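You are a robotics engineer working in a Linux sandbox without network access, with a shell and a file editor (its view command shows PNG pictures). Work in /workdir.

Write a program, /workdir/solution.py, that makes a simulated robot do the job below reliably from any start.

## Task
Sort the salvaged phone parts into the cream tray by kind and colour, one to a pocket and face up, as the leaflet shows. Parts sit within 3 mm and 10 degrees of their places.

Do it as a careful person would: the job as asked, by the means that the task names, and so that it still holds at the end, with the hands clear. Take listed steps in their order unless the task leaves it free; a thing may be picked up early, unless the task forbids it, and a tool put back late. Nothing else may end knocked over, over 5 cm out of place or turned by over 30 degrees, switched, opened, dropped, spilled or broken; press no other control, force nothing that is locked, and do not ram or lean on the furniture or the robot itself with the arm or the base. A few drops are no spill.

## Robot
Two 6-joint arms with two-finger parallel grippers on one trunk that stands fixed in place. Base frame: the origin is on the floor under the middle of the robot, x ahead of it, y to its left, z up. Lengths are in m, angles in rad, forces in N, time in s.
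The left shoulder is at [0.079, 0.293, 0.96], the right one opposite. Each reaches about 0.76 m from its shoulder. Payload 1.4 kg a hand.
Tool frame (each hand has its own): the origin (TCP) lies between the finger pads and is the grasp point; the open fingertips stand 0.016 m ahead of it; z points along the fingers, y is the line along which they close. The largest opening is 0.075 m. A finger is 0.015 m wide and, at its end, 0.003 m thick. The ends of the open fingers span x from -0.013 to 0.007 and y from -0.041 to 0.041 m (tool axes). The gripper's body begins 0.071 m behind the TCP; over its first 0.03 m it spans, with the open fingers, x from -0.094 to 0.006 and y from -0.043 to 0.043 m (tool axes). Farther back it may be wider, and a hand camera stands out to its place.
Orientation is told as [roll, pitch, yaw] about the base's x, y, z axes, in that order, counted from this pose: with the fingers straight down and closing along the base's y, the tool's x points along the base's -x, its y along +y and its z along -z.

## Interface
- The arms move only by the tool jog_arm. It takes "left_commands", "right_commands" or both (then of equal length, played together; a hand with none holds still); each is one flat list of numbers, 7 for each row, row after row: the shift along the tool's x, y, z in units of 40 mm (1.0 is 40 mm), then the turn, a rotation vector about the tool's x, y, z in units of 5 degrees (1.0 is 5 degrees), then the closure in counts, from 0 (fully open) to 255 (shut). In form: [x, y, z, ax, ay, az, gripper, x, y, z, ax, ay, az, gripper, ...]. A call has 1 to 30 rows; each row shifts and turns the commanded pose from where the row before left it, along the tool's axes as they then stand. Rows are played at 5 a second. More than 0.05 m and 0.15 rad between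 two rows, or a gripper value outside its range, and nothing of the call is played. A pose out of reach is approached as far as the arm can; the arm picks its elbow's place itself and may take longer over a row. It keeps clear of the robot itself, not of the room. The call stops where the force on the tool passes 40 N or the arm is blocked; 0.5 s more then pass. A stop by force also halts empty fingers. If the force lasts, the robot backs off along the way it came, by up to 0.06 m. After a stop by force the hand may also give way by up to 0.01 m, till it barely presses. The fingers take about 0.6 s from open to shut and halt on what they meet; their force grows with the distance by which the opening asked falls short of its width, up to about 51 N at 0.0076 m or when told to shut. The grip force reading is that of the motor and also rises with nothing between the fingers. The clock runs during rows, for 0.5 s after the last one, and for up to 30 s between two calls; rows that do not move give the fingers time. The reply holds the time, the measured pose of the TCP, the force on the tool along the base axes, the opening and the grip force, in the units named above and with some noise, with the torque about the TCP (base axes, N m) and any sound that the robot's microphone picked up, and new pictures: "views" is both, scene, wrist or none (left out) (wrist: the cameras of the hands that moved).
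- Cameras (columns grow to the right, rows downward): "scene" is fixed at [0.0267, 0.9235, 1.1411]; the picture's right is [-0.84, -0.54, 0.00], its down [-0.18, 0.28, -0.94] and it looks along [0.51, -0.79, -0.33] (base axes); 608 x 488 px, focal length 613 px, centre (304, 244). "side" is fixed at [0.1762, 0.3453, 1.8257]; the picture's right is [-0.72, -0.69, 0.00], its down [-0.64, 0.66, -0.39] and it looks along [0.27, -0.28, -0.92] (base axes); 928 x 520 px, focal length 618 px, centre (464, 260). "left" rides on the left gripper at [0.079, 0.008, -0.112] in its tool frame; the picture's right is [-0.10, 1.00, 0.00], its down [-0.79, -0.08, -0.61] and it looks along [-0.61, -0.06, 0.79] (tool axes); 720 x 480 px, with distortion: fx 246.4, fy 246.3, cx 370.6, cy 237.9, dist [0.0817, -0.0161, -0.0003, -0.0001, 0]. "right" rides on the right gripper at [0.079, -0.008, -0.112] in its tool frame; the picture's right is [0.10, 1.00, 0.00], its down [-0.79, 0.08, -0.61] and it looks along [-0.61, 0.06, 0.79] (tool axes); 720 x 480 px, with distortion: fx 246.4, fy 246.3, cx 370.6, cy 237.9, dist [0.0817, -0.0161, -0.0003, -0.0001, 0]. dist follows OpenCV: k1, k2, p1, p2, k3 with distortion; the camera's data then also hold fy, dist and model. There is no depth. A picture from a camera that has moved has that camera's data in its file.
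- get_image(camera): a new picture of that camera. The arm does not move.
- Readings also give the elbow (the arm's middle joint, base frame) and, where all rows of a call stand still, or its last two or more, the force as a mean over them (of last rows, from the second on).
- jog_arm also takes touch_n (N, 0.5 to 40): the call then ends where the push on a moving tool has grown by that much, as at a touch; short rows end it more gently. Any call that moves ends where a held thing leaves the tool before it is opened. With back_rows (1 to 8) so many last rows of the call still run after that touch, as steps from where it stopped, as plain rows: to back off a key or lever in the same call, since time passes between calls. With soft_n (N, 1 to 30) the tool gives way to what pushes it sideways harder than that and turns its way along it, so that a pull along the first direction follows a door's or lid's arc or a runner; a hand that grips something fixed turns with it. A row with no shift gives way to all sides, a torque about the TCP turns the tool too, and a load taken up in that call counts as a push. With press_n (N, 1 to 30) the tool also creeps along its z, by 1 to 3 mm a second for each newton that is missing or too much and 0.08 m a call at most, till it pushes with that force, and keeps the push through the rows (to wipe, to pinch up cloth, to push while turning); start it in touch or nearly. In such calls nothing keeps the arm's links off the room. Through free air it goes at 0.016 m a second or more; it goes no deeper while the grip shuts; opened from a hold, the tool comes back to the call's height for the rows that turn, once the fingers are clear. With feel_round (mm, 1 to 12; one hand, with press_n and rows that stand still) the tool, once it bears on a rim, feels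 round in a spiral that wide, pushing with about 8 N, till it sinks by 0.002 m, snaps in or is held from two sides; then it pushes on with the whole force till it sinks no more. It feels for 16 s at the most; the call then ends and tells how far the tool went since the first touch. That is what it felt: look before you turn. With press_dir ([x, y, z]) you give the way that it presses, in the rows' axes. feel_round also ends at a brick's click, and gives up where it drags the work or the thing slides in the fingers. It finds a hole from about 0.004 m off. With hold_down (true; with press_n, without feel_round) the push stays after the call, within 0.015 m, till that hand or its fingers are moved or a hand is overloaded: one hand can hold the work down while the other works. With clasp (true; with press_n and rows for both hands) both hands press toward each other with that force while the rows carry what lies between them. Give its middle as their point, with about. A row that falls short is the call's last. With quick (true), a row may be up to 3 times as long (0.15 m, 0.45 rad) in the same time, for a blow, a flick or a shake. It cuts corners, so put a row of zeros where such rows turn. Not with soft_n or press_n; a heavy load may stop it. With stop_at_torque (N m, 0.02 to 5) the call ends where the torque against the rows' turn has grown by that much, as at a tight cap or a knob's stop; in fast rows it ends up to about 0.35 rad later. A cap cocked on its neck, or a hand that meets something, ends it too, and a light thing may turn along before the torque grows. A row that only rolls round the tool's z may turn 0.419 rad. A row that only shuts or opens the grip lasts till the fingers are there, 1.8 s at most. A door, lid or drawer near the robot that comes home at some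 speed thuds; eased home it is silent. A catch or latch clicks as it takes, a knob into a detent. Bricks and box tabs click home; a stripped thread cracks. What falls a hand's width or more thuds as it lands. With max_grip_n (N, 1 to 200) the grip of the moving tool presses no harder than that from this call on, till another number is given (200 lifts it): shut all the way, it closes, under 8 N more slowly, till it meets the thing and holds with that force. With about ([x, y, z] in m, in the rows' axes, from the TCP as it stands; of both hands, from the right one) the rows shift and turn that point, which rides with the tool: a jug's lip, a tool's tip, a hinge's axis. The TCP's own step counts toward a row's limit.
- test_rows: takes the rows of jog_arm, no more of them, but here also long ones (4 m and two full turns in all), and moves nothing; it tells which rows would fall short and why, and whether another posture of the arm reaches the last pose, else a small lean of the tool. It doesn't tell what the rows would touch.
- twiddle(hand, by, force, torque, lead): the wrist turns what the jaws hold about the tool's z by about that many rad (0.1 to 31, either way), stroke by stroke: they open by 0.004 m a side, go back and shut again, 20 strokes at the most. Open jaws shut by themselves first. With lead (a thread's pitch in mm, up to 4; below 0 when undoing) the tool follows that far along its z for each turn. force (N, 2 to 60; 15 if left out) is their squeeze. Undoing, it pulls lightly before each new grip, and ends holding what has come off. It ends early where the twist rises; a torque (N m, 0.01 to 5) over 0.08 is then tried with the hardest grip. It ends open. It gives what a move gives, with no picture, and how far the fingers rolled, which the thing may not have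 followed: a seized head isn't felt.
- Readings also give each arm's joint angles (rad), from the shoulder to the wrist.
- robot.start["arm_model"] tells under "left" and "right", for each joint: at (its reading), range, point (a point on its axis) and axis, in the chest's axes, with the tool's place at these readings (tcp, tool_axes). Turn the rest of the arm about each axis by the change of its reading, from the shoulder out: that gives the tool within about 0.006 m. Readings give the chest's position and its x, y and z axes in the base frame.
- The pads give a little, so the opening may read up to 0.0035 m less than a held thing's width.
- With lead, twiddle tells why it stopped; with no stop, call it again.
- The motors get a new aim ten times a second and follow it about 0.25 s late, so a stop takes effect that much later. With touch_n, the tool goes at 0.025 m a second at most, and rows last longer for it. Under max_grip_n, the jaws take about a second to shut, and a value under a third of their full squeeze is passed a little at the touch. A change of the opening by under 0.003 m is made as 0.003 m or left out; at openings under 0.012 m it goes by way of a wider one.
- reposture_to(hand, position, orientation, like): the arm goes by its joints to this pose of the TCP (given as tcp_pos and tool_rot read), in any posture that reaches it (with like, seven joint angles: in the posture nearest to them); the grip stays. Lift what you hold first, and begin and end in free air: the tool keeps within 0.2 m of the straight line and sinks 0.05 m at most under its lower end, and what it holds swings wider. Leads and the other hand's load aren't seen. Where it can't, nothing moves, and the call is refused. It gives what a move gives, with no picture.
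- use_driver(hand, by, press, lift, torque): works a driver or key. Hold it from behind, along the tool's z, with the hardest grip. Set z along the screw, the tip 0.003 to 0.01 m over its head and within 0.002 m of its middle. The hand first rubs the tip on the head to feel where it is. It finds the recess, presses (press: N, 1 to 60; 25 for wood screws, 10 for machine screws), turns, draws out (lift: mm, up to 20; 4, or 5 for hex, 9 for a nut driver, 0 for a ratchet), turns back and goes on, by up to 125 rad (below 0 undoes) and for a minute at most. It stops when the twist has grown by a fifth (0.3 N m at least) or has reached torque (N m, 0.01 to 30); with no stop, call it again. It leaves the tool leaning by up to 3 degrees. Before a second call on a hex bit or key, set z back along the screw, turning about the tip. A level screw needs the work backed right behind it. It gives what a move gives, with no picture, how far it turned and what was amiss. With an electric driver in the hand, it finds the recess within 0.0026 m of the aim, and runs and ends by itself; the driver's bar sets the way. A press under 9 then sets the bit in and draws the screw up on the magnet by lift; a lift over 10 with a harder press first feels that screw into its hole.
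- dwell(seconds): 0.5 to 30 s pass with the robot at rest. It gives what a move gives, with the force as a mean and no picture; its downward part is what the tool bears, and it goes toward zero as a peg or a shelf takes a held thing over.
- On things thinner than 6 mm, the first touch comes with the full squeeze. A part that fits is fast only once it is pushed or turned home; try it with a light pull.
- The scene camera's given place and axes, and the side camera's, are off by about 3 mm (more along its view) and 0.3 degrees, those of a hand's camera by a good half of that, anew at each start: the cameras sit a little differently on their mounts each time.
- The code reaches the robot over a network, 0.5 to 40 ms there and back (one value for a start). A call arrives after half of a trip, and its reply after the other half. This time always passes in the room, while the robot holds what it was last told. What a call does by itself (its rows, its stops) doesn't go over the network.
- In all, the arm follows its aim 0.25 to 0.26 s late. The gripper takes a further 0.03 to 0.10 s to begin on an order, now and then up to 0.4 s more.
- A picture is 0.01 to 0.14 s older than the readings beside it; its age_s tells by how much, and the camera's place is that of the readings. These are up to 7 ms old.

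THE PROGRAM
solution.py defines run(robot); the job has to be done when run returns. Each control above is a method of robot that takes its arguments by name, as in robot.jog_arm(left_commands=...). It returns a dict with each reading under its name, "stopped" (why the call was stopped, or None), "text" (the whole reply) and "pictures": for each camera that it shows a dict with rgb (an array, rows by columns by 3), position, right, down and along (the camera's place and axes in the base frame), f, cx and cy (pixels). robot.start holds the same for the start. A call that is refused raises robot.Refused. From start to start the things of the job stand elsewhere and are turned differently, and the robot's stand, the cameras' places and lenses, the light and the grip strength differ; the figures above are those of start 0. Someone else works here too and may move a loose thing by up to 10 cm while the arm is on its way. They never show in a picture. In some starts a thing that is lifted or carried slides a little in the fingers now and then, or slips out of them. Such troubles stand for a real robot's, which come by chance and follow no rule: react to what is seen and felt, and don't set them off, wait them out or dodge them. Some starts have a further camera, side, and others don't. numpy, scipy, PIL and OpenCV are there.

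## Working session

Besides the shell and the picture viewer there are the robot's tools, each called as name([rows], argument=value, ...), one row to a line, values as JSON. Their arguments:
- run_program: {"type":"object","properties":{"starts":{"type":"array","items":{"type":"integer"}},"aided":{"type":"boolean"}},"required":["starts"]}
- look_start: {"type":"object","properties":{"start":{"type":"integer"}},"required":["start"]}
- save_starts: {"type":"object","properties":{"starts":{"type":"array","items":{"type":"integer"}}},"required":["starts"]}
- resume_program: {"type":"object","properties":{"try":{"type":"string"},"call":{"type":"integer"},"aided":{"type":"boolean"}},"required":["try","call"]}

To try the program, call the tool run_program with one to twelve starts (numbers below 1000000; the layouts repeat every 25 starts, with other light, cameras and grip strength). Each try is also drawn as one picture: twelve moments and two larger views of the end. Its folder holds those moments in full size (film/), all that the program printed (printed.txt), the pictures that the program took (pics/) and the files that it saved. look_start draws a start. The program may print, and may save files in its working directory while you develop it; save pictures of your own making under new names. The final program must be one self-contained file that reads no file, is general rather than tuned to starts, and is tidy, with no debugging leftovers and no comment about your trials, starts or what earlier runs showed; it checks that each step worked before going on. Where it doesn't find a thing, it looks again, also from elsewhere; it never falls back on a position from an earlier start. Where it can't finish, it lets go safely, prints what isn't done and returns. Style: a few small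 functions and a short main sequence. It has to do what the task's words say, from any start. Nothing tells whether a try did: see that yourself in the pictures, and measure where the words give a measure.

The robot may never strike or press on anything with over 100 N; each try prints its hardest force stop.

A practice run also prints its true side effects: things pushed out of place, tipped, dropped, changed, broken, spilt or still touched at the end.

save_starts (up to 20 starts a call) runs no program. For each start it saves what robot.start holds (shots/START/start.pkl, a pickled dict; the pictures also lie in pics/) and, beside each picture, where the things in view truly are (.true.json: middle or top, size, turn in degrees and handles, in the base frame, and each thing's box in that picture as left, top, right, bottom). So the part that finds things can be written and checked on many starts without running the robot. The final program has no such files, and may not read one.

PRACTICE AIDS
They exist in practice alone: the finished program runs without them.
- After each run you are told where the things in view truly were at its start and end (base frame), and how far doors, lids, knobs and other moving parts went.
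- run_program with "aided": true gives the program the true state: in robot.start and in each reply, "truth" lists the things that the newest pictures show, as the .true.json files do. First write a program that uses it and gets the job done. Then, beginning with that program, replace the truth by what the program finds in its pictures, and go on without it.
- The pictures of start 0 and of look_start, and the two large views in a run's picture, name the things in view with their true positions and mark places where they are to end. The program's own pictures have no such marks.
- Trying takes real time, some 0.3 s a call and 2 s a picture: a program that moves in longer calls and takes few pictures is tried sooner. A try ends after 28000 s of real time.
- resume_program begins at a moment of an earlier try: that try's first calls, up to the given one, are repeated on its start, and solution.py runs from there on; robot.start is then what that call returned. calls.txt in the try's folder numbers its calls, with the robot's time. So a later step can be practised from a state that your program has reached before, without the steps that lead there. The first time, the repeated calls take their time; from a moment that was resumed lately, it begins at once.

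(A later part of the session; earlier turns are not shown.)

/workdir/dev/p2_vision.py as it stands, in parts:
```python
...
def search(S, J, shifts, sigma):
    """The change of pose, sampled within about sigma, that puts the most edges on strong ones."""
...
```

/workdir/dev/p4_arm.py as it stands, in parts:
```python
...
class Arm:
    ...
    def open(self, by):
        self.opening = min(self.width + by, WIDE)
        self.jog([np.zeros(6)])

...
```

```bash
cd /workdir/dev; cat p6_plan.py
```

```text
# ---------------------------------------------------------------- choosing grips

HOVER = 0.03
LEANS = np.radians([-27, -20, -12, 0, 8, 16, 22, 27, 32, 36, 39, 43, 50])
PAD = np.array([(0.007 - u * (0.015 + 0.022 * t), 0, 0.016 - 0.001 * u - 0.029 * t)
                for u in np.linspace(0, 1, 31) for t in np.linspace(0, 0.4, 25)])  # the end of a finger's pad, in the tool's frame
RESTS = sorted(product((-0.155, -0.1, -0.03), np.arange(-0.36, 0.4, 0.035)), key=lambda p: abs(p[1]) + 2 * p[0])  # where parts may wait


@dataclass
class Grip:
    arm: Arm
    kind: Kind
    lean: float
    quarter: int  # quarter turns of the hand against the part

    @property
    def width(self):
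        return self.kind.size[1 - self.quarter % 2] * MM

    def on(self, T, slide=0):
        """The hand's pose on a part at T, with the middle of what the slanting fingertips touch at the part's gripping point."""
        kind, across = self.kind, self.quarter % 2
        H = hand([0, 0, 0], 0, self.lean)
        x, _, z = apply(H, PAD).T
        touching = x[z < z.min() + (3 if kind.tall else 2.5) * MM]
        if T[2, 2] > (0.93 if kind.tall else 0.97):
            middle = np.array([0, 0, kind.size[2] * MM / 2])
            T = level(apply(T, middle) - middle, heading(T))
        point = level(np.r_[kind.grip_at, 0] * np.eye(3)[across] * MM, self.quarter * np.pi / 2)
        return T @ point @ pose([slide - (touching.min() + touching.max()) / 2, 0, kind.tips[0] * MM - z.min()]) @ H

    def headroom(self, heights, H, room):
        """The least height of the hand and its camera over what lies under them, as these close from room beside the part."""
        t, u, v = np.meshgrid([0, 0.06, 0.15, 0.3, 0.5, 0.8], np.linspace(0, 1, 12), np.linspace(0, 1, 7))
        x, y = 0.008 - u * (0.017 + 0.022 * t), self.width / 2 + 0.001 + v * (room + 0.003 + 0.0055 * t)
        P = apply(H, np.vstack([np.stack([x, side * y, 0.016 - 0.03 * t], -1).reshape(-1, 3) for side in (1, -1)]))
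        P = np.vstack([P, apply(H, BELLY), apply(H, CAMERA) + np.c_[disc(0.02), np.full(16, -0.016)]])
        return (P[:, 2] - heights[cells(P)]).min()

    def around(self, T, heights, rooms):
        """For picking a part up: a price, the hand's pose, how far what lies there holds the hand up, and the room beside each finger."""
        options = []
        for room, slide in product(rooms, (0, -0.003, 0.003)):
            H = self.on(T, slide)
            lift = max(0, -self.headroom(heights, H, room))
            too_high = max(0, apply(inv(T) @ raised(H, lift), PAD)[:, 2].min() - self.kind.tips[1] * MM)
            options.append((100 * lift + 1000 * too_high + 150 * (0.005 - room) + 100 * abs(slide), H, lift, room))
        return min(options, key=lambda option: option[0])


def hovering(H):
    """The pose over H in which the fingers are clear of everything and the camera has a fair view of what lies under them."""
    return raised(H, max(0, HOVER - apply(H, np.vstack([PAD, BELLY]))[:, 2].min(), 0.1 - apply(H, CAMERA)[2]))


def grips(arms, kind, T, surroundings=None, across=False, exact=False):
    """The grips with which a part can be set down at T or, given its surroundings, picked up there, with their prices."""
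    found = {}
    for arm, lean, quarter in product(arms, LEANS, range(0, 4, 1 if across or kind.symmetry > 1 else 2)):
        grip = Grip(arm, kind, lean, quarter)
        H = grip.on(T)
        if (strain := arm.strain(H)) < np.inf and arm.strain(hovering(H)) < np.inf:
            key = arm, lean, quarter * (kind.symmetry == 1)
            price = lean ** 2 / 2 + 0.4 * (lean < 0) + (3 + 6 * exact) * max(0, lean - 0.62) + 3 * (exact and lean > kind.steepest)
            price += strain + 0.1 * arm.parked + key[2] % 2
            if surroundings:
                face_on = unit(apply(hovering(H), CAMERA) - T[:3, 3]) @ T[:3, 2]
                price += grip.around(T, *surroundings)[0] + 20 * (H[:3, 1] @ T[:3, 2]) ** 2 + 12 * H[2, 1] ** 2 + 10 * max(0, 0.55 - face_on)
            found[key] = min(found.get(key, (np.inf,)), (price, grip), key=lambda f: f[0])
    return found


def link(picks, places):
    """The cheapest way to carry a part: its price, and the grips as they stand to the part at the two ends."""
    ways = [(picks[key][0] + places[key][0], picks[key][1], places[key][1]) for key in picks if key in places]
    return min(ways, key=lambda way: way[0], default=(np.inf, None, None))


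def free_rests(heights):
    """Level places with room around them, on the table or a mat."""
    around = (np.c_[disc(0.034, n=60), np.zeros(60)] * np.linspace(0, 1, 12)[:, None, None]).reshape(-1, 3)
    grounds = [(p, heights[cells(around + [*p, 0])]) for p in RESTS]
    return [pose([*p, z[0]]) for p, z in grounds if np.ptp(z) < MM and z[0] < -2 * MM]


def turning_over(arms, kind):
    """The grips that let a tumbled part go once it has been taken with the greatest lean: a module a quarter turn on, a flat part beyond upright."""
    return {(arm, LEANS[-1], 0): (0, Grip(arm, kind, -0.65 if kind.tall else -0.92, 0)) for arm in arms}


def plan(arms, scene, part, pocket):
    """The next move toward a pocket, or aside if that is None: two grips and where it ends. Where one grip won't do, it ends on the table."""
    kind, heights = part.kind, scene.heights(part)
    here = heights, scene.rooms(part.T)
    across = kind.symmetry == 1 and min((price for price, _ in grips(arms, kind, part.T, here).values()), default=np.inf) > 2.5
    picks, places = grips(arms, kind, part.T, here, across), {}
    if pocket:
        places = turning_over(arms, kind) if kind.tumbled else grips(arms, kind, pocket.T, exact=True)
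    best = *link(picks, places), pocket
    rests = [T for T in free_rests(heights) if gap(T, part.T) > 0.03 and (pocket or abs(T[1, 3]) > 0.07)]
    for tried, rest in enumerate(sorted(rests, key=lambda T: 0 if pocket else gap(T, part.T) + T[0, 3])[:8]):
        if best[0] < 3.5 + tried or not picks:
            break
        for yaw in np.radians(range(0, 360 // kind.symmetry, 45)):
            spot = replace(part, T=rest @ level([0, 0, 0], yaw))
            there = grips(arms, kind, spot.T, (heights, scene.rooms(spot.T)) if kind.tumbled else None, across)
            price, *first = link(picks, there)
            best = min(best, (price + (link(there, places)[0] + 0.5 if pocket else 0), *first, spot), key=lambda way: way[0])
    return best[1:]
```

```bash
cd /workdir/dev; cat p7_moves.py
```

```text
# ---------------------------------------------------------------- looking

def rise(arm):
    if (hovering(arm.T) - arm.T)[2, 3] < 0.008:
        return True
    if arm.joints(hovering(arm.T)) is None:
        return arm.step(np.array([0, -0.07, 0.02, 0, 0, 0]))
    return arm.go(hovering(arm.T))


def travel(arm, H):
    return rise(arm) and arm.go(hovering(H), 0.006)


def park(arm):
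    if not arm.parked:
        rise(arm)
        arm.parked = arm.go(hand(arm.base + [0.3, 0.45 * arm.sign, 0.86]), 0.03)


def take_turn(arms, arm):
    for other in arms:
        if other is not arm:
            park(other)
    arm.parked = False


def observe(arm, scene):
    """A picture, placed by the tray if that is in sight. What the arm's errors can't explain is a shift of the tray."""
    view = arm.look()
    seen, share, H = arm.sight(view, scene.landmarks())
    if share is not None and share < FOUND and view.T[2, 3] > 0.07:
        T = refind_tray(view, scene.tray, scene.dark_patches(), scene.landmarks())
        if T is not None:
            scene.move_tray(T)
            seen, share, H = arm.sight(view, scene.landmarks())
    if share is not None and share > FOUND:
        if not arm.learn(view, seen, H):
            shift = flattened(arm.reckoned(view)) @ inv(flattened(seen))
            scene.move_tray(shift @ scene.tray)
            seen = shift @ seen
        arm.adopt(view, seen, H)
        view.tray = scene.tray
    return view


def track(part, view, scene, *spreads):
    """Updates a part's pose from a close picture. False if it isn't there. Glare may take its colour away, but gives it no other."""
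    for spread in spreads:
        T, share = scene.locate(part, view, spread)
        colour = colour_of(part.kind, T, view)
        least = {MODULE: 0.42 if colour else 0.58, BEZEL_BACK: 0.22}.get(part.kind, 0.38)
        if share > least and colour in (part.colour, 'black', None):
            part.T, part.trust = T, share * 0.8
            return True
    return False


def calibrate(arm):
    """Finds the tray with this arm's camera, and so where the hand truly is and what colour cast the camera has."""
    for x, y, z in ((0.42, 0.05 + 0.08 * arm.sign, 0.93), (0.40, 0.05, 0.86), (0.36, 0.1 * arm.sign, 0.9), (0.46, 0.14 * arm.sign, 0.9)):
        arm.go(hand(arm.base + [x, y, z], 0, 0.15), 0.02)
        view = arm.look()
        T = find_tray(view) if arm.find_fingers(view) else None
        if T is not None:
            view.T = inv(T) @ view.T
            seen, share, H = arm.sight(view, MARKS)
            if share and share > FOUND and arm.learn(view, seen, H):
                arm.balance = white_balance(view)
                return True
    return False


def look_down(arm, scene, spots, yaw=0, height=0.06, slant=0):
    """Pictures from over these spots on the table, with the hand leaning by about slant."""
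    views = []
    for x, y in spots:
        poses = [hovering(hand([max(x, arm.base[0] + 0.26), y, height], yaw, lean)) for lean in LEANS[LEANS >= 0]]
        H = min(poses, key=lambda H: arm.strain(H) + (1 + 4 * slant) * abs(norm(H[:2, 2]) - slant))
        if arm.strain(H) < np.inf and rise(arm):
            arm.opening = WIDE
            views += [observe(arm, scene)] if arm.go(H, 0.012) else []
    return views


def look_around(arms, scene, T, yaws, slant=0):
    """Close pictures of a place from several sides, taken as they are asked for."""
    arm = arms[int(T[1, 3] < -0.04)]
    take_turn(arms, arm)
    for yaw in yaws:
        yield from look_down(arm, scene, [T[:2, 3]], yaw, 0.04 - 0.02 * slant, slant)


def examine(arms, scene, T):
    """Learns anew what lies at a place, and gives the pictures."""
    views = list(look_around(arms, scene, T, (0, 0.7, -0.7)))
    scene.forget(lambda part: gap(part.T, T) < 0.03)
    scene.examined.append(T)
    for view in views:
        scene.notice(view)
    return views


def check_face(arms, scene, part):
    """A holder that may have been dropped lies face down unless a slanting picture shows its recess."""
    if part.kind is HOLDER and any(map(part.like, scene.dropped)):
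        if not any(shows_recess(view, part) for view in look_around(arms, scene, part.T, (0, 0.8, -0.8, 1.5, -1.5), 0.55)):
            part.kind, part.trust = HOLDER_BACK, 1


def survey(arm, scene):
    """Looks over this arm's half of the table, each time from other places, for its mat and the parts."""
    shift, yaw = ((0, 0), (0.025, 0.6), (-0.025, -0.6))[scene.surveys % 3]
    rows = enumerate((0.03, 0.2, 0.36) if arm.sign > 0 else (-0.09, -0.26, -0.42))
    spots = [(x, y + shift) for k, y in rows for x in np.linspace(-0.17 - shift, 0.63 + arm.base[0] if k else 0.04, 4 if k else 3)[::(-1) ** k]]
    views = look_down(arm, scene, spots, yaw)
    mat = find_mat(views)
    if mat is not None:
        scene.mats[arm.side] = mat
        scene.draw_ground()
    for view in views:
        scene.notice(view)


def search_table(arms, scene):
    scene.forget(lambda part: True)
    for arm in sorted(arms, key=lambda arm: arm.parked):
        take_turn(arms, arm)
        survey(arm, scene)
    scene.surveys += 1


def votes(scene, pocket, views):
    """How many more of the three nearest pictures of a pocket show its part well seated than don't."""
    clear = sorted((view for view in views if view.tray is scene.tray and view.shows_well(pocket)), key=lambda view: gap(view.T, pocket.T))
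    return sum(1 if track(seen := replace(pocket), view, scene, 0.001) and seen.fills(pocket) else -1 for view in clear[:3])


def check_tray(arms, scene):
    """Looks at the seated parts again, closely if in doubt. One that most pictures don't show well seated is taken to lie on a wall."""
    views = []
    for arm in sorted(arms, key=lambda arm: arm.parked):
        take_turn(arms, arm)
        spots = [apply(scene.tray, np.array([x, y, 0]))[:2] for y in ((0.11, 0.02) if arm.sign > 0 else (-0.1,)) for x in (-0.07, 0.04)]
        views += look_down(arm, scene, spots)
    for pocket, lead in [(pocket, votes(scene, pocket, views)) for pocket in scene.pockets if scene.filling(pocket)]:
        if lead <= 0:
            scene.parts.remove(scene.filling(pocket))
            lead += votes(scene, pocket, examine(arms, scene, pocket.T))
        if part := scene.filling(pocket):
            check_face(arms, scene, part)
            if lead <= 0:
                part.T, part.trust = raised(part.T, WALL), 1


# ---------------------------------------------------------------- moving parts

class Failed(Exception):
    pass


def need(condition, trouble):
    if not condition:
        raise Failed(trouble)


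def holding(grip):
    return grip.arm.opening == 0 and abs(grip.arm.width - grip.width + 0.001) < 0.003


def in_hand(part, grip, view, guess):
    """The held part's pose in the tool's frame. It is looked for farther off if it seems to have slid."""
    view = copy(view)
    view.T, fits = grip.arm.mount, []
    for spread in (1, 4):
        sigma = np.array([0.001, 0.0005 / spread, 0.001, 0.015, 0.04, 0.015]) * spread
        fits.append(fit(part.edges, guess, [view], sigma, (5 * spread, 5, 3, 2, 1.5)))
    held, share, _ = fits[int(fits[1][1] > max(0.5, fits[0][1] + 0.08))]
    need(share > 0.22, 'it is not seen in the hand')
    return held


def squared(held):
    """A part's pose in the tool's frame after the fingers have centred it and turned it square to their pads."""
    side = max((held[:3, i] * s for i in (0, 1) for s in (1, -1)), key=lambda axis: axis[1])
    return pose(held[:3, 3] * [1, 0, 1], turn(np.cross(side, [0, 1, 0])) @ held[:3, :3])


def levelling(arm, H, held):
    """The hand's axes near the pose H that bring a part which has pivoted between the pads as near to level as the arm allows."""
    tilt = np.cross((H @ held)[:3, 2], [0, 0, 1]) @ H[:3, 1]
    poses = [H @ pose(TIP) @ pose(np.zeros(3), turn([0, share * tilt, 0])) @ pose(-TIP) for share in (1, 0.7, 0.4) if abs(tilt) > 0.15]
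    return next((T for T in poses if arm.strain(T) < np.inf), H)[:3, :3]


def pick(scene, part, grip):
    """Lifts a part and gives its pose in the hand."""
    arm = grip.arm
    _, H, lift, room = grip.around(part.T, scene.heights(part), scene.rooms(part.T))
    arm.opening = grip.width + 2 * room
    need(travel(arm, H), 'the hand did not get there')
    need(track(part, observe(arm, scene), scene, 0.004, 0.008), 'it is not there')
    need(part in scene.loose() or scene.was_examined(part), 'it is in its pocket after all')
    for close in (False, True):
        if close and unit(apply(arm.T, CAMERA) - part.T[:3, 3]) @ part.T[:3, 2] > 0.45:
            track(part, observe(arm, scene), scene, 0.002)
        error = part.T[2, 3] - scene.height(part.T[:3, 3])
        if abs(error) < 0.004 and part.T[2, 2] > 0.997 and not scene.in_tray(part.T):
            part.T, arm.fix = raised(part.T, -error), raised(arm.fix, -error)
        _, H, lift, _ = grip.around(part.T, scene.heights(part), [room])
        above, within = (0.003 * (lift > 0), 0.0003 + room / 4) if close else (0.01, 0.003)
        need(arm.settle(raised(H, lift + above), within, 0.001 + above / 5), 'the hand did not settle')
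    for _ in range(3 * (lift > 0)):
        arm.go(raised(H, lift - 0.002 * (not part.kind.tall)), tries=1)
        if arm.miss(H)[2] + lift > -0.001:
            break
    held = squared(inv(arm.T) @ part.T)
    arm.shut()
    need(holding(grip), 'the fingers missed it')
    part.trust = 0
    need(rise(arm), 'it slipped')
    return held


def place(scene, part, grip, held, goal):
    """Lets the held part go as low over its goal as the fingers can, and looks how it lies."""
    arm, exact = grip.arm, goal in scene.pockets
    for higher in (0, 0.02, 0.04):
        H = raised(hovering(grip.on(goal.T)), higher)
        need(travel(arm, H) and holding(grip), 'it did not get there')
        view = observe(arm, scene)
        if seen := not exact or view.tray is not None and gap(grip.on(goal.T), H) < 0.01:
            break
    need(seen, 'the tray is not seen')
    held = in_hand(part, grip, view, held)
    R = levelling(arm, grip.on(goal.T), held)
    if R[:, 2] @ arm.T[:3, 2] < 0.995:
        need(travel(arm, pose(goal.T[:3, 3] - R @ held[:3, 3], R)), 'it did not get there')
    for attempt in range(6):
        above, within = 0.005 * (attempt == 0), 0.0009 + 0.0001 * attempt if exact else 0.005
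        H, heights = pose(goal.T[:3, 3] - R @ held[:3, 3], R), np.maximum(scene.heights(part), WALL if exact else TABLE)
        lowest = apply(H @ held, np.c_[part.outline() * MM, np.zeros(24)])[:, 2].min() - goal.T[2, 3]
        H = raised(H, max(0.0025 - grip.headroom(heights, H, 0.004), 0.002 - lowest))
        if there := norm(arm.miss(H)[:2]) < within and abs(arm.miss(H)[2]) < (0.002 if exact else 0.003):
            break
        arm.settle(raised(H, above), 0.6 * within + above / 5, 0.0012 + above / 5)
        need(holding(grip), 'it slipped')
        if exact:
            observe(arm, scene)
    need(there, 'the hand did not settle')
    let_go(scene, part, arm, held)
    need(track(part, observe(arm, scene), scene, 0.004), 'it is not where it was put')


def let_go(scene, part, arm, held):
    part.T = flattened(arm.T @ held, scene.height((arm.T @ held)[:3, 3]))
    arm.open(0.007)
    rise(arm)


def put_down(scene, part, grip):
    """Lets go of what the hand holds as low as it can, at a free place if it can get to one."""
    arm, heights = grip.arm, scene.heights(part)
    poses = [grip.on(T @ level([0, 0, 0], yaw)) for T in free_rests(heights) for yaw in np.radians(range(0, 360, 30))]
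    H = min(poses, key=lambda H: arm.strain(hovering(H)) - 200 * grip.headroom(heights, H, 0.003) + 2 * gap(H, np.eye(4)), default=arm.T)
    if arm.strain(hovering(H)) < np.inf and travel(arm, H):
        observe(arm, scene)
    arm.settle(raised(arm.T, 0.003 - grip.headroom(heights, arm.T, 0.003)), 0.005, 0.002)
    let_go(scene, part, arm, inv(grip.on(np.eye(4))))


def give_up(scene, part, grip):
    """Frees the hand after a mishap, and notes its pose so that the next try goes another way."""
    arm = grip.arm
    arm.mishaps.append(arm.T)
    if arm.opening == 0:
        arm.shut()
        if part.trust == 0 and arm.width > 0.005:
            put_down(scene, part, grip)
        else:
            part.T = flattened(arm.T @ pose(TIP))
            arm.open(0.007)


def carry(arms, scene, part, pocket):
    """Takes a part one move toward its pocket, or aside. After a mishap it lets go safely and finds out where things are."""
    check_face(arms, scene, part)
    first, last, goal = plan(arms, scene, part, pocket if part.T[2, 2] > 0.95 else None)
    origin = part.T
    try:
        need(first, 'no grip reaches it')
        take_turn(arms, first.arm)
        held = pick(scene, part, first)
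        if part.kind.tumbled and goal is pocket:
            put_down(scene, part, last)
            find_again(arms, scene, part)
        else:
            place(scene, part, last, held, goal)
    except Failed as trouble:
        print(f'Trouble with a {part}: {trouble}.')
        if first:
            give_up(scene, part, last)
        find_again(arms, scene, part)
    if not pocket and gap(part.T, origin) > 0.01:
        examine(arms, scene, origin)


def find_again(arms, scene, part):
    """Looks for a part where it was last, and failing that on the whole table."""
    if part in scene.loose():
        scene.parts.remove(part)
        scene.dropped.append(part)
        missing = scene.missing(part)
        examine(arms, scene, part.T)
        if scene.missing(part) >= max(missing, 1):
            search_table(arms, scene)


def fill(arms, scene, pocket):
    """Gets a part into this pocket, clearing the way for it and searching the table once if need be."""
    part, searched = None, False
    for _ in range(10):
        if scene.filling(pocket):
            return
        if part not in scene.loose():
            alike = [part for part in scene.loose() if part.like(pocket)]
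            part = min(alike, key=lambda part: gap(part.T, pocket.T) - 20 * min(part.trust, 0.33), default=None)
        if part and part.trust <= SURE:
            examine(arms, scene, part.T)
        elif other := scene.in_the_way(part, pocket) if part else pocket.kind is not MODULE and scene.cover():
            carry(arms, scene, other, None)
        elif part:
            on_another = part.touches(pocket, 0) and scene.missing(part) and any(map(part.like, scene.dropped))
            carry(arms, scene, part, None if on_another else pocket)
        elif not searched:
            search_table(arms, scene)
            searched = True


def run(robot):
    scene, arms = Scene(), [Arm(robot, side) for side in ('left', 'right')]
    for arm in arms:
        take_turn(arms, arm)
        if not calibrate(arm):
            print('Not done: the tray was not found, so no part was sorted.')
            return
        survey(arm, scene)
    scene.surveys += 1
    for _ in range(4):
        for pocket in scene.pockets:
            fill(arms, scene, pocket)
        check_tray(arms, scene)
        empty = [str(pocket) for pocket in scene.pockets if not scene.filling(pocket)]
        if not empty:
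            break
    for arm in arms:
        park(arm)
    print(f'Not done: no {", ".join(empty)} in its pocket.' if empty else 'All parts are in their pockets.')
```

```bash
cd /workdir/dev; cat log.py; cat lib.py q27.py sm.sh nt.sh sub.py
```

```text
# ================================================================ development wrapper
import pickle, sys, time
np.set_printoptions(precision=1,suppress=True,linewidth=200)
class Cut(Exception): pass
class Recorder:
    def __init__(s,robot):
        s.r=robot;s.start=robot.start;s.Refused=robot.Refused;s.log=[];s.views=[];s.notes=open('notes.txt','w');s.scenes=[];s.locs=[];s.hands=[]
    def __getattr__(s,name):
        def call(**k):
            if len(s.log)>1500: raise Cut()
            o=getattr(s.r,name)(**k)
            s.log.append((name,k,{**o,'pictures':{c:{a:b for a,b in p.items() if a!='rgb'} for c,p in o.get('pictures',{}).items()}}))
            if o.get("stopped"): note('   STOPPED',str(o['stopped'])[:150])
            elif 'sound' in o['text'] or 'heard' in o['text']: note('   SOUND',[l for l in o['text'].split('\n') if 'sound' in l or 'heard' in l])
            return o
        return call
    def save(s):
        pickle.dump((s.start,s.log),open('log.pkl','wb'))
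        pickle.dump([(i,a.side,a.mount,w,v.T,getattr(v,'share',0),n) for i,a,w,v,n in s.views],open('views.pkl','wb'));pickle.dump({a.side:a.balance for i,a,w,v,n in s.views},open('wb.pkl','wb'))
        pickle.dump((s.locs,s.hands),open('locs.pkl','wb'));pickle.dump(s.scenes,open('scenes.pkl','wb'));s.notes.close()
REC=None
def note(*a): print(len(REC.log),*a,file=REC.notes,flush=True)
def mm(T,O=np.eye(4)): return diff(T,O)*1e3
def wrap(owner,name):
    def deco(f):
        g=globals() if owner is None else None
        old=g[name] if g else getattr(owner,name)
        new=lambda *a,**k:f(old,*a,**k)
        g.__setitem__(name,new) if g else setattr(owner,name,new)
    return deco
class Light: pass
def kn(k): return 'side' if k is ON_ITS_SIDE else 'down' if k is MODULE_BACK else k.name+'_back'*k.tumbled
@wrap(Arm,'look')
def _(old,a):
    r=REC
    for k,e in enumerate(r.views[:-30]):
        if isinstance(e[3],View): l=Light();l.T=e[3].T;l.share=getattr(e[3],'share',0);r.views[k]=(*e[:3],l,e[4])
    v=old(a);v.i=len(r.log)-1;v.share=None
    r.views.append((v.i,a,a.width,v,sys._getframe(3).f_code.co_name));return v
@wrap(Arm,'sight')
def _(old,a,v,L):
    o=old(a,v,L);v.share=o[1] and round(float(o[1]),2);v.jump='' if o[0] is None else mm(o[0],a.reckoned(v))[:3];return o
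@wrap(Scene,'move_tray')
def _(old,s,T):
    note('TRAY MOVED',mm(T));old(s,T)
@wrap(None,'refind_tray')
def _(old,*a):
    t=time.time();o=old(*a);note('   refind',o is not None,'share',a[0].share,round(time.time()-t,1),'s view',a[0].i);return o
@wrap(None,'observe')
def _(old,a,s):
    v=old(a,s)
    if sys._getframe(2).f_code.co_name=='place': note('   obs',v.share,v.jump)
    return v
@wrap(Arm,'settle')
def _(old,a,T,*p,**k):
    n=len(REC.log);o=old(a,T,*p,**k);note('   settle',o,len(REC.log)-n,-a.miss(T)*1e3);return o
@wrap(Arm,'go')
def _(old,a,T,*p,**k):
    o=old(a,T,*p,**k)
    if not o: note('   go failed',a.joints(T) is None,-a.miss(T)*1e3)
    return o
@wrap(Arm,'shut')
def _(old,a):
    old(a);note('   shut',round(a.width*1e3,1),'tip',apply(a.T,TIP)*1e3)
@wrap(None,'locate')
def _(old,part,v,*p):
    kind,T=part.kind,part.T;S,s=old(part,v,*p)
    if sys._getframe(3).f_code.co_name=='notice': return S,s
    REC.locs.append((v.i,kn(kind),part.colour,T,p[1],S,s));note('   locate',kn(kind),colour_of(kind,S,v),'share',round(s,2),'moved',mm(S,T)[[0,1,2,5]],'z',round(S[2,3]*1e3,1),'tilt',round(np.degrees(np.arccos(min(1,S[2,2]))),1),'| loc',v.share,v.jump,'view',v.i);return S,s
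_fit=fit
@wrap(None,'fit')
def _(old,*a):
    global FITS
    FITS=FITS[-1:]+[old(*a)];return FITS[-1]
FITS=[]
@wrap(None,'in_hand')
def _(old,part,g,v,guess):
    REC.hands.append((v.i,kn(part.kind),part.colour,guess))
    try: return old(part,g,v,guess)
    finally: note('   in hand',mm(FITS[0][0],guess),round(FITS[0][1],2),'wide',mm(FITS[1][0],guess)[[0,2,4]],round(FITS[1][1],2),'view',v.i)
@wrap(None,'plan')
def _(old,arms,scene,part,goal):
    t=time.time();o=a,b,end=old(arms,scene,part,goal)
    note('PLAN',kn(part.kind) if part.kind.tumbled else part,mm(part.T),round(part.trust,2),a and (a.arm.side,round(np.degrees(a.lean)),a.quarter,b.quarter),'to',end is not None and mm(end.T)[[0,1,5]],'s',round(time.time()-t,1))
    REC.scenes.append((len(REC.log),dict(scene.mats),scene.tray,[(kn(p.kind),p.colour,p.T,p.trust) for p in scene.parts]));return o
@wrap(None,'let_go')
def _(old,scene,part,arm,held):
    T=arm.T@held;g=min(scene.pockets,key=lambda p:gap(p.T,T))
    if scene.in_tray(T): note('   RELEASE',part,mm(T,g.T),'tip z',round(apply(arm.T,TIP)[2]*1e3,1))
    old(scene,part,arm,held)
@wrap(None,'place')
def _(old,scene,part,grip,held,goal):
    old(scene,part,grip,held,goal);note('   LIES',part,mm(part.T,goal.T),scene.in_tray(goal.T) and ('seated' if part not in scene.loose() else 'NOT SEATED'))
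@wrap(None,'need')
def _(old,c,t):
    if not c: note('FAILED',t)
    old(c,t)
@wrap(None,'survey')
def _(old,arm,scene):
    note('SURVEY',arm.side);old(arm,scene)
    note('   mats',{k:mm(T)[[0,1,5]] for k,T in scene.mats.items()})
    for p in scene.loose():
        if p.T[1,3]*arm.sign>-.03 and p.trust>.15: note('   seen',kn(p.kind) if p.kind.tumbled else p,mm(p.T),round(p.trust,2))
@wrap(None,'examine')
def _(old,arms,scene,T):
    note('EXAMINE',mm(T)[:3]);V=old(arms,scene,T)
    for p in scene.parts:
        if gap(p.T,T)<.04 or gap(p.T,T)<.12 and p.trust>SURE and p in scene.loose(): note('   there',kn(p.kind) if p.kind.tumbled else p,mm(p.T),round(p.trust,2),p not in scene.loose())
    return V
@wrap(None,'shows_recess')
def _(old,v,h):
    o=old(v,h);note('   RECESS',h,o,unit(apply(inv(h.T),v.T[:3,3]))*100,'view',v.i);return o
@wrap(None,'votes')
def _(old,scene,k,V):
    o=old(scene,k,V)
    if o<3: note('   votes',k,o)
    return o
@wrap(None,'check_tray')
def _(old,arms,scene):
    note('CHECK');old(arms,scene)
    for k in scene.pockets:
        p=min(scene.parts,key=lambda p:gap(p.T,k.T));note('   FINAL',k,p,mm(p.T,k.T),round(p.trust,2),p.fills(k))
    note('   base',[(a.side,a.base*1e3,a.errors[0]*1e3) for a in arms])
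@wrap(None,'run')
def _(old,robot):
    global REC
    REC=Recorder(robot);t=time.time()
    try: old(REC)
    except Cut: print('CUT')
    finally: note('END',round(time.time()-t),'s');REC.save()
import pickle,glob,time,sys,os
from mont import mont
from replay import Replay
exec(''.join(open(f).read() for f in sorted(glob.glob('/workdir/dev/p[0-9]_*.py'))))
np.set_printoptions(precision=1,suppress=True,linewidth=200)
def load(d,sel=lambda i,n:True):
    r=Replay(d);V=[];B=pickle.load(open(r.d+'/wb.pkl','rb')) if os.path.exists(r.d+'/wb.pkl') else {'left':1,'right':1}
    for i,side,mount,w,T,share,n in pickle.load(open(r.d+'/views.pkl','rb')):
        if not sel(i,n): continue
        v=View(r.reply(i)['pictures'][side],mount,w,B[side]);v.T,v.i,v.side,v.share,v.by,v.mount=T,i,side,share,n,mount;V.append(v)
    return V
def u8(im): return np.ascontiguousarray(np.clip(im[...,::-1],0,255).astype(np.uint8))
def stitch(V,z=.004,shape=(521,1021)):
    best=None
    for v in V:
        im,ok=v.from_above(np.array([0,0,z]),shape)
        xs,ys=((np.arange(n)-n//2)*MM for n in shape);D=v.T[:3,3]-np.stack(np.broadcast_arrays(xs[:,None],ys,z),-1)
        w=ok*D[...,2]/norm(D,axis=2)**3
        if best is None: best,out=w,im*ok[...,None]
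        m=w>best;out[m]=im[m];best=np.maximum(best,w)
    return u8(out[::-1,::-1])
def draw(im,v,E,T,c=(0,255,0),s=1):
    P=E[:,:3].copy();facing=((apply(inv(T),v.T[:3,3])-P)*np.cross(E[:,3:6],[0,0,1])).sum(1)>0;P[:,2]-=facing*E[:,6]
    for p in v.pixels(apply(T,P)): cv2.circle(im,tuple(((p+.5)*s-.5).round().astype(int)),0 if s<3 else 1,c,-1)
def crop(v,p,half=45,s=4,models=()):
    im=u8(cv2.resize(v.lens['rgb'],None,fx=s,fy=s,interpolation=cv2.INTER_CUBIC))
    for E,T,c in models: draw(im,v,E,T,c,s)
    c=v.pixels(np.asarray(p));return cv2.getRectSubPix(im,(2*half*s,)*2,(float(round(c[0]*s)),float(round(c[1]*s))))
KINDS={k.name:k for k in (BOARD,HOLDER,BEZEL,MODULE)};KINDS.update(module_back=MODULE,side=ON_ITS_SIDE,down=MODULE_BACK,board_back=BOARD_BACK,holder_back=HOLDER_BACK,bezel_back=BEZEL_BACK)
def kn(k): return next(n for n in KINDS if KINDS[n] is k)
def scene_at(d,i):
    sc=pickle.load(open(glob.glob('/workdir/runs/'+d)[0]+'/scenes.pkl','rb'))
    _,mats,tray,parts=[s for s in sc if s[0]<=i][-1];S=Scene();S.mats=mats;S.move_tray(tray);S.parts=[Part(KINDS[k],c,T,t) for k,c,T,t in parts];return S
def tilt(T): return round(float(np.degrees(np.arccos(min(1,T[2,2])))),1)
from lib import *
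import re
def arms_of(d):
    r=Replay(d);A=[Arm(r,s) for s in ('left','right')]
    for a in A: a.errors[13:]=BASE_
    return A
for d,calls in (('034_start90',(484,520,627,644)),('034_start86',(520,)),('030_start89',(709,)),('027_start50',(548,589)),('031_start75',(486,)),('031_start77',(575,)),('031_start80',(660,))):
    N=open('../runs/'+d+'/notes.txt').read()
    BASE_=np.array(list(map(float,re.findall(r"base \[\('left', array\(\[(.*?)\]",N)[0].split(','))))*MM
    A=arms_of(d)
    for c in calls:
        l=[l for l in N.split('\n') if ' PLAN ' in l and int(l.split()[0])<=c][-1]
        p=np.array(list(map(float,l.split('[')[1].split(']')[0].split())))*MM;g=np.array(list(map(float,l.split('to [')[1].split(']')[0].split())))*MM
        S=scene_at(d,c);part=min(S.parts,key=lambda q:norm(q.T[:2,3]-p[:2]));k=min(S.pockets,key=lambda q:norm(q.T[:2,3]-g[:2]))
        a,b,e=plan(A,S,part,k);pr,H,lift,room=a.around(part.T,S.heights(part),S.rooms(part.T))
        print(d,re.sub(' +',' ',l)[:110],'\n    ->',a.arm.side,round(np.degrees(a.lean)),'yaw',round(np.degrees(heading(H))),'lift',round(lift*1e3,1),'tip',apply(H,TIP)*1e3,'to',e.T[:2,3]*1e3)
#!/bin/sh
# short summary
for d in /workdir/runs/$1; do echo "== $d"; grep "FAILED\|STOPPED\|SOUND\|NOT SEATED\|TRAY MOVED\|SURVEY\|EXAMINE\|CHECK\|END\|settle False\|go failed\|FINAL.*False" $d/notes.txt | sed 's/  */ /g; s/\[ /[/g' | cut -c1-110 | head -${2:-40}; done
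#!/bin/sh
# usage: nt.sh run [from] [to]
grep -v "   seen\|settle True" /workdir/runs/$1/notes.txt | sed 's/  */ /g; s/\[ /[/g' | awk -v a=${2:-0} -v b=${3:-99999} '$1>=a && $1<=b' | cut -c1-150
def sub(f,*pairs):
    s=open('/workdir/dev/'+f).read()
    for a,b in zip(pairs[::2],pairs[1::2]):
        assert s.count(a)==1,(f,s.count(a),a)
        s=s.replace(a,b)
    open('/workdir/dev/'+f,'w').write(s)
```

```bash
cd /workdir/dev; ./nt.sh 035_start99 0 1500 | grep "PLAN\|FAILED\|shut\|TRAY\|SURVEY\|EXAMINE\|there\|CHECK\|STOPPED" | sed -n 1,260p | cut -c1-135 | awk '$1>560' | head -170
```

```text
573 shut 0.0 tip [-71.6 40.9 2.1]
573 FAILED the fingers missed it
574 shut 0.0 tip [-71.6 40.9 2.1]
575 EXAMINE [-71.6 40.9 0. ]
584 there purple holder [-73.6 40.7 0.1 2.7 8.8 1769.8] 0.69 False
592 PLAN holder_back [-73.6 40.7 0.1 2.7 8.8 1769.8] 1 ('right', 50, 0, 0) to [-76.6 -128.9 8.1] s 10.3
606 shut 0.0 tip [-72. 40.8 1.9]
606 FAILED the fingers missed it
607 shut 0.0 tip [-72. 40.8 2. ]
608 EXAMINE [-72. 40.8 0. ]
617 there purple holder [-74. 40.8 0.1 1.5 12.2 1773.2] 0.69 False
625 PLAN holder_back [-74. 40.8 0.1 1.5 12.2 1773.2] 1 ('left', 22, 2, 2) to [-155. -10. 1570.8] s 18.9
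632 shut 35.2 tip [-72.8 39. -0.1]
641 PLAN holder_back [-159.3 -9.2 -6.5 -9.6 14.8 1564.2] 0.73 ('right', 50, 0, 0) to [-76.6 -128.9 8.1] s 2.1
650 shut 35.2 tip [-158.2 -8. -7. ]
657 EXAMINE [-152.8 -48.7 -7. ]
664 there purple holder [-144.8 -51.1 -7.2 -3.6 11.1 2609.7] 0.77 False
666 PLAN purple holder [-144.8 -51.1 -7.2 -3.6 11.1 2609.7] 0.77 ('right', 8, 0, 0) to [-76.6 -128.9 8.1] s 3.6
674 shut 35.2 tip [-137.2 -55.9 -6.9]
676 STOPPED stopped in row 11 (right hand): the held thing left the tool; the commanded pose is now the measured one
676 FAILED it did not get there
677 shut 0.2 tip [-115.3 -111.3 36.4]
678 EXAMINE [-115.3 -111.3 0. ]
684 there purple holder [-123.8 -109.7 -6.9 -0.9 -6.7 445.6] 0.81 False
696 PLAN holder_back [-123.8 -109.7 -6.9 -0.9 -6.7 445.6] 1 ('right', 50, 0, 0) to [-76.6 -128.9 8.1] s 68.3
707 shut 0.0 tip [-122.4 -108. 4.8]
707 FAILED the fingers missed it
708 shut 0.0 tip [-122.4 -108. 4.8]
709 EXAMINE [-122.4 -108. 0. ]
716 there purple holder [-123.7 -109.7 -7.2 2.8 -7. 445.1] 0.8 False
728 PLAN holder_back [-123.7 -109.7 -7.2 2.8 -7. 445.1] 1 ('left', 50, 0, 0) to [-76.6 -128.9 8.1] s 79.2
739 shut 0.0 tip [-126.8 -108.6 2.4]
739 FAILED the fingers missed it
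740 shut 0.0 tip [-126.9 -108.5 2.2]
741 EXAMINE [-126.9 -108.5 0. ]
750 there purple holder [-124. -109.8 -7.2 1.2 -6.4 444.8] 0.78 False
762 PLAN holder_back [-124. -109.8 -7.2 1.2 -6.4 444.8] 1 ('right', 50, 0, 0) to [-76.6 -128.9 8.1] s 59.4
772 shut 0.0 tip [-128.7 -110.2 1.6]
772 FAILED the fingers missed it
773 shut 0.0 tip [-128.7 -110.2 1.6]
774 EXAMINE [-128.7 -110.2 0. ]
781 there purple holder [-125.1 -110. -7.2 0.2 -5.2 442. ] 0.78 False
781 PLAN bezel [-83.1 268.7 2.5 15. 9.3 254.3] 0.77 ('left', 22, 0, 0) to [-17.8 39.1 8.1] s 2.5
788 shut 31.2 tip [-87. 266.6 0.6]
798 PLAN bezel [-81.5 -306.9 2.7 -9.9 17.8 1400.9] 0.84 ('right', 32, 3, 0) to [-17.4 -7.1 8.1] s 3.4
808 shut 31.2 tip [-82.7 -308.8 2.5]
820 PLAN bezel [-138.2 -309.1 3.5 7. 6.4 1297. ] 0.85 ('right', 27, 3, 0) to [-68.9 38.7 8.1] s 1.2
832 shut 31.2 tip [-142. -311. -1.7]
845 PLAN bezel [-138.5 -401.1 2.1 -6. 13.5 255.4] 0.8 ('right', 22, 0, 0) to [-68.6 -7.5 8.1] s 3.6
857 shut 31.5 tip [-143.6 -403.1 -2.2]
869 PLAN module [159. 87.9 -7. -4.9 -3.3 901.6] 0.56 ('left', 50, 3, 0) to [-155. 60. 0.] s 8.0
879 shut 13.2 tip [155.6 84.9 -4.5]
888 PLAN module [-156.4 60.2 -6.8 -2.5 -4.9 1590.9] 0.56 ('left', 16, 3, 0) to [-18.5 131.5 8.1] s 4.0
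895 shut 13.4 tip [-158.2 58.8 -3.2]
911 PLAN module [65.5 387.1 -3.9 -5.6 -9. -169. ] 0.53 ('left', -20, 3, 1) to [-18.2 93.3 8.1] s 1.3
917 shut 13.6 tip [70.1 397.4 3. ]
931 PLAN module [14.9 422.2 -3.7 -197.4 -127. 1159.5] 0.76 ('left', 22, 3, 0) to [-69.7 131.1 8.1] s 3.2
937 shut 13.9 tip [11.1 420.1 -2.8]
951 PLAN module [-36.4 -380.6 0. -430.5 195.4 1084.5] 0.66 ('right', 8, 0, 0) to [-155. -220. 0.] s 2.1
960 shut 0.0 tip [-39.3 -386.6 2.4]
960 FAILED the fingers missed it
961 shut 0.0 tip [-39.4 -386.7 2.3]
962 EXAMINE [-39.4 -386.7 0. ]
969 there module [-34.7 -379.2 -4.1 -4. -7.2 1425.5] 0.73 False
969 PLAN module [-34.7 -379.2 -4.1 -4. -7.2 1425.5] 0.73 ('right', 27, 0, 0) to [-155. -10. 785.4] s 3.2
975 shut 13.4 tip [-34.6 -379.8 -3.5]
984 PLAN module [-155.6 -9.3 -6.8 0.9 -8.5 737.3] 0.64 ('left', 16, 3, 0) to [-69.4 92.9 8.1] s 1.7
991 shut 13.4 tip [-157.4 -8.7 -5. ]
1001 CHECK
1015 EXAMINE [-41.5 -128.6 0. ]
1021 there red holder [-6.1 -128.7 0.1 -2.8 -7.4 9.6] 0.65 True
1021 there yellow holder [-42.3 -129.5 0.5 -0.4 -4.5 28. ] 0.49 True
1021 there purple holder [-125.1 -110. -7.2 0.2 -5.2 442. ] 0.78 False
1035 PLAN holder_back [-125.1 -110. -7.2 0.2 -5.2 442. ] 1 ('left', 50, 0, 0) to [-76.6 -128.9 8.1] s 61.4
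1044 shut 0.4 tip [-129.4 -107.9 -0.6]
1044 FAILED the fingers missed it
1045 shut 0.4 tip [-129.4 -107.9 -0.6]
1046 EXAMINE [-129.4 -107.9 0. ]
1055 there purple holder [-125.2 -110.1 -7.2 3. -6.1 444. ] 0.8 False
1067 PLAN holder_back [-125.2 -110.1 -7.2 3. -6.1 444. ] 1 ('right', 50, 0, 0) to [-76.6 -128.9 8.1] s 37.8
1083 shut 0.0 tip [-130.1 -111.3 -1.2]
1083 FAILED the fingers missed it
1084 shut 0.0 tip [-130.1 -111.3 -1.2]
1085 EXAMINE [-130.1 -111.3 0. ]
1092 there purple holder [-127.3 -110.4 -7.3 2. -6.4 438.2] 0.8 False
1104 PLAN holder_back [-127.3 -110.4 -7.3 2. -6.4 438.2] 1 ('left', 50, 0, 0) to [-76.6 -128.9 8.1] s 51.8
1115 shut 0.2 tip [-127.9 -110.4 3.8]
1115 FAILED the fingers missed it
1116 shut 0.2 tip [-127.9 -110.4 3.8]
1117 EXAMINE [-127.9 -110.4 0. ]
1126 there purple holder [-127.2 -110.2 -7.3 0.8 -8. 436.4] 0.79 False
1138 PLAN holder_back [-127.2 -110.2 -7.3 0.8 -8. 436.4] 1 ('right', 50, 0, 0) to [-76.6 -128.9 8.1] s 61.5
1149 shut 0.0 tip [-130.3 -113.1 -0.7]
1149 FAILED the fingers missed it
1150 shut 0.0 tip [-130.3 -113.1 -0.7]
1151 EXAMINE [-130.3 -113.1 0. ]
1158 there purple holder [-127.7 -110.4 -7.3 2.9 -5.9 440.1] 0.77 False
1170 PLAN holder_back [-127.7 -110.4 -7.3 2.9 -5.9 440.1] 1 ('left', 50, 0, 0) to [-76.6 -128.9 8.1] s 33.8
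1180 shut 0.0 tip [-129.1 -110. 4.8]
1180 FAILED the fingers missed it
1181 shut 0.0 tip [-129.1 -110. 4.9]
1182 EXAMINE [-129.1 -110. 0. ]
1191 there purple holder [-127.7 -110.3 -7.3 1.6 -6.1 434.6] 0.8 False
1203 PLAN holder_back [-127.7 -110.3 -7.3 1.6 -6.1 434.6] 1 ('right', 50, 0, 0) to [-76.6 -128.9 8.1] s 43.9
1214 shut 0.4 tip [-131.7 -113.2 -2.2]
1214 FAILED the fingers missed it
1215 shut 0.4 tip [-131.7 -113.1 -2.2]
1216 EXAMINE [-131.7 -113.1 0. ]
1223 there purple holder [-127.9 -110.5 -7.3 1. -6.5 433.8] 0.77 False
1235 PLAN holder_back [-127.9 -110.5 -7.3 1. -6.5 433.8] 1 ('left', 50, 0, 0) to [-76.6 -128.9 8.1] s 57.5
1244 shut 0.0 tip [-129.9 -110.2 1.4]
1244 FAILED the fingers missed it
1245 shut 0.0 tip [-129.9 -110.3 1.5]
1246 EXAMINE [-129.9 -110.3 0. ]
1255 there purple holder [-128.1 -110.4 -7.2 1.6 -5.9 434.2] 0.8 False
1267 PLAN holder_back [-128.1 -110.4 -7.2 1.6 -5.9 434.2] 1 ('right', 50, 0, 0) to [-76.6 -128.9 8.1] s 40.3
1275 shut 0.0 tip [-131. -111.8 -1.1]
1275 FAILED the fingers missed it
1276 shut 0.0 tip [-131.2 -111.9 -1.2]
1277 EXAMINE [-131.2 -111.9 0. ]
1284 TRAY MOVED [2.7 -1.9 0. 0. 0. 21.7]
1284 there purple holder [-128.7 -110.3 -7.5 4.5 -5.9 432.5] 0.78 False
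1296 PLAN holder_back [-128.7 -110.3 -7.5 4.5 -5.9 432.5] 1 ('left', 0, 2, 2) to [-155. 25. 1570.8] s 9.1
1308 shut 0.0 tip [-120.7 -108.4 -3.6]
1308 FAILED the fingers missed it
1309 shut 0.0 tip [-120.7 -108.4 -3.6]
1310 EXAMINE [-120.7 -108.4 0. ]
1319 there purple holder [-123.3 -111.9 -7.1 -0.2 -7.1 438.8] 0.82 False
1331 PLAN holder_back [-123.3 -111.9 -7.1 -0.2 -7.1 438.8] 1 ('left', 50, 0, 0) to [-72.2 -127.9 21.7] s 36.0
1340 shut 0.0 tip [-124. -113.4 4.3]
1340 FAILED the fingers missed it
1341 shut 0.0 tip [-124. -113.4 4.4]
1342 EXAMINE [-124. -113.4 0. ]
1351 there purple holder [-123.5 -111.9 -7.1 0.5 -6.5 439. ] 0.79 False
1351 CHECK
1380 PLAN holder_back [-123.5 -111.9 -7.1 0.5 -6.5 439. ] 1 ('right', 50, 0, 0) to [-72.2 -127.9 21.7] s 58.3
1393 shut 35.0 tip [-131.2 -115.6 -4.7]
1397 TRAY MOVED [4.5 0.9 0. 0. 0. 34.3]
1400 EXAMINE [-156.3 -46.2 -7. ]
1407 there purple holder [-146.7 -49.1 -7.3 -3.8 10.8 2625.4] 0.76 False
1409 PLAN purple holder [-146.7 -49.1 -7.3 -3.8 10.8 2625.4] 0.76 ('right', 8, 0, 0) to [-68.7 -126. 34.3] s 1.3
1420 shut 35.2 tip [-140.9 -52.1 -7.2]
1431 CHECK
1444 EXAMINE [-33.6 -124.8 0. ]
1452 there red holder [1.7 -124.1 0.1 -2.7 -7.4 35.8] 0.65 True
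1452 there purple holder [-67.9 -126.3 0.3 0.9 -8.6 37.8] 0.68 True
1452 there yellow holder [-34.7 -125.7 0.8 2.1 -6.7 53.7] 0.46 True
```

```bash
cd /workdir/dev; cat > q28.py <<'E'
import glob,re,numpy as np,collections
R=collections.defaultdict(list)
for d in sorted(glob.glob('/workdir/runs/0[23][0-9]_*/notes.txt')):
    if int(d.split('/')[3][:3])<27: continue
    pl=None
    for l in open(d):
        if ' PLAN ' in l:
            v=list(map(float,l.split('[')[1].split(']')[0].split()));m=re.search(r"\('(\w+)', (-?\d+), (\d), (\d)\)",l)
            name=l.split('PLAN')[1].split('[')[0].split()[-1]
            pl=m and (name,v,int(m[2]),int(m[3]),l.split()[0])
        elif ' shut ' in l and pl:
            w=float(l.split()[2]);z=float(l.split('[')[1].split(']')[0].split()[2])
            name,v,lean,q,c=pl;pl=None
            if np.hypot(v[3],v[4])<50 and lean>=0:
                R[name.split('_')[0]].append((z-v[2],w>5,lean,d.split('/')[3],c))
for k,L in R.items():
    print(k,len(L))
    for lo,hi in zip([-9,-1,0,.5,1,1.5,2,2.5,3,4,5,6],[-1,0,.5,1,1.5,2,2.5,3,4,5,6,20]):
        S=[x for x in L if lo<=x[0]<hi]
        if S: print('   ',lo,hi,len(S),'missed',sum(not x[1] for x in S),[(x[2],x[3][:3]+x[3][9:],x[4]) for x in S if not x[1]][:4])
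E
python q28.py; ./nt.sh 035_start94 | grep -B14 -A6 "STOPPED.*force\|STOPPED.* N" | head -60
```

```text
board 348
    -9 -1 191 missed 0 []
    -1 0 65 missed 1 [(36, '03095', '180')]
    0 0.5 33 missed 0 []
    0.5 1 32 missed 0 []
    1 1.5 14 missed 0 []
    1.5 2 6 missed 0 []
    2.5 3 2 missed 2 [(27, '03177', '150'), (22, '03490', '767')]
    3 4 1 missed 0 []
    4 5 2 missed 2 [(22, '03598', '256'), (32, '03598', '567')]
    5 6 1 missed 1 [(36, '02750', '239')]
    6 20 1 missed 1 [(22, '03591', '64')]
holder 327
    -9 -1 163 missed 0 []
    -1 0 52 missed 0 []
    0 0.5 40 missed 0 []
    0.5 1 22 missed 1 [(8, '02764', '684')]
    1 1.5 19 missed 0 []
    1.5 2 10 missed 4 [(16, '03596', '453'), (32, '03596', '479'), (50, '03599', '558'), (50, '03599', '592')]
    2 2.5 6 missed 1 [(50, '03599', '515')]
    3 4 2 missed 2 [(0, '03383', '203'), (0, '03599', '1296')]
    5 6 2 missed 2 [(8, '03492', '386'), (50, '03599', '1203')]
    6 20 11 missed 11 [(50, '03599', '696'), (50, '03599', '728'), (50, '03599', '762'), (50, '03599', '1035')]
bezel 136
    -9 -1 96 missed 0 []
    -1 0 24 missed 0 []
    0 0.5 6 missed 0 []
    0.5 1 4 missed 0 []
    1 1.5 2 missed 0 []
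    1.5 2 2 missed 0 []
    2.5 3 2 missed 1 [(50, '03282', '244')]
module 158
    -9 -1 1 missed 0 []
    -1 0 3 missed 0 []
    0 0.5 9 missed 0 []
    0.5 1 19 missed 0 []
    1 1.5 19 missed 0 []
    1.5 2 22 missed 0 []
    2 2.5 15 missed 0 []
    2.5 3 11 missed 0 []
    3 4 21 missed 0 []
    4 5 22 missed 1 [(36, '03488', '68')]
    5 6 9 missed 1 [(50, '02754', '650')]
    6 20 7 missed 1 [(27, '03599', '143')]
down 7
    0 0.5 1 missed 0 []
    0.5 1 1 missed 0 []
    1 1.5 1 missed 0 []
    1.5 2 2 missed 0 []
    2.5 3 2 missed 0 []
side 7
    1.5 2 2 missed 0 []
    2 2.5 1 missed 0 []
    2.5 3 1 missed 0 []
    3 4 1 missed 0 []
    4 5 2 missed 0 []
227 settle False 16 [0.2 0.4 2.2 6.3 -19.5 -2.3]
230 obs None 
230 locate board black share 0.17 moved [-1.4 6.4 0.1 19.7] z -6.9 tilt 0.3 | loc None view 229
230 FAILED it is not where it was put
230 EXAMINE [-154.8 200.4 -7. ]
238 there module [-178.7 148.7 -6.9 -4.9 1.9 56.2] 0.92 False
238 there bezel [-71.7 276.6 2.8 -5.6 5.4 144.2] 0.81 False
238 there module [-153.9 99.5 -6.7 -1.6 -9.4 782.8] 0.8 False
238 there blue board [-151.8 193.8 -6.8 -5.9 0.8 1574.9] 0.66 False
238 PLAN blue board [-151.8 193.8 -6.8 -5.9 0.8 1574.9] 0.66 ('left', 8, 0, 0) to [47.9 102.6 3.1] s 2.1
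240 refind False share 0.25 5.8 s view 239
240 locate board blue share 0.87 moved [-1.5 1.7 0.1 -0.3] z -6.7 tilt 0.5 | loc 0.25 [-2.9 0.1 -1.4] view 239
243 refind False share 0.2 7.5 s view 242
243 locate board blue share 0.87 moved [0.2 -0. 0.4 -3. ] z -6.6 tilt 0.5 | loc 0.2 [-2.3 -0.3 -2.3] view 242
248 STOPPED stopped in row 3 (left hand): the force on the tool passed its limit at 40 N (the readings are from after the stop); the commanded pose is
248 go failed False [-1.1 -0.5 1.4 -2.2 8.1 -0.6]
249 shut 43.5 tip [-153.2 186.2 -7.1]
252 obs 0.87 [1.5 2.7 0.5]
252 in hand [1. -0.1 0.7 -1.9 3.3 2.2] 0.7 wide [0.9 0.8 4.6] 0.7 view 251
254 obs 0.84 [1.2 2.1 0.8]
259 obs 0.81 [0.9 2.2 -0.3]
```

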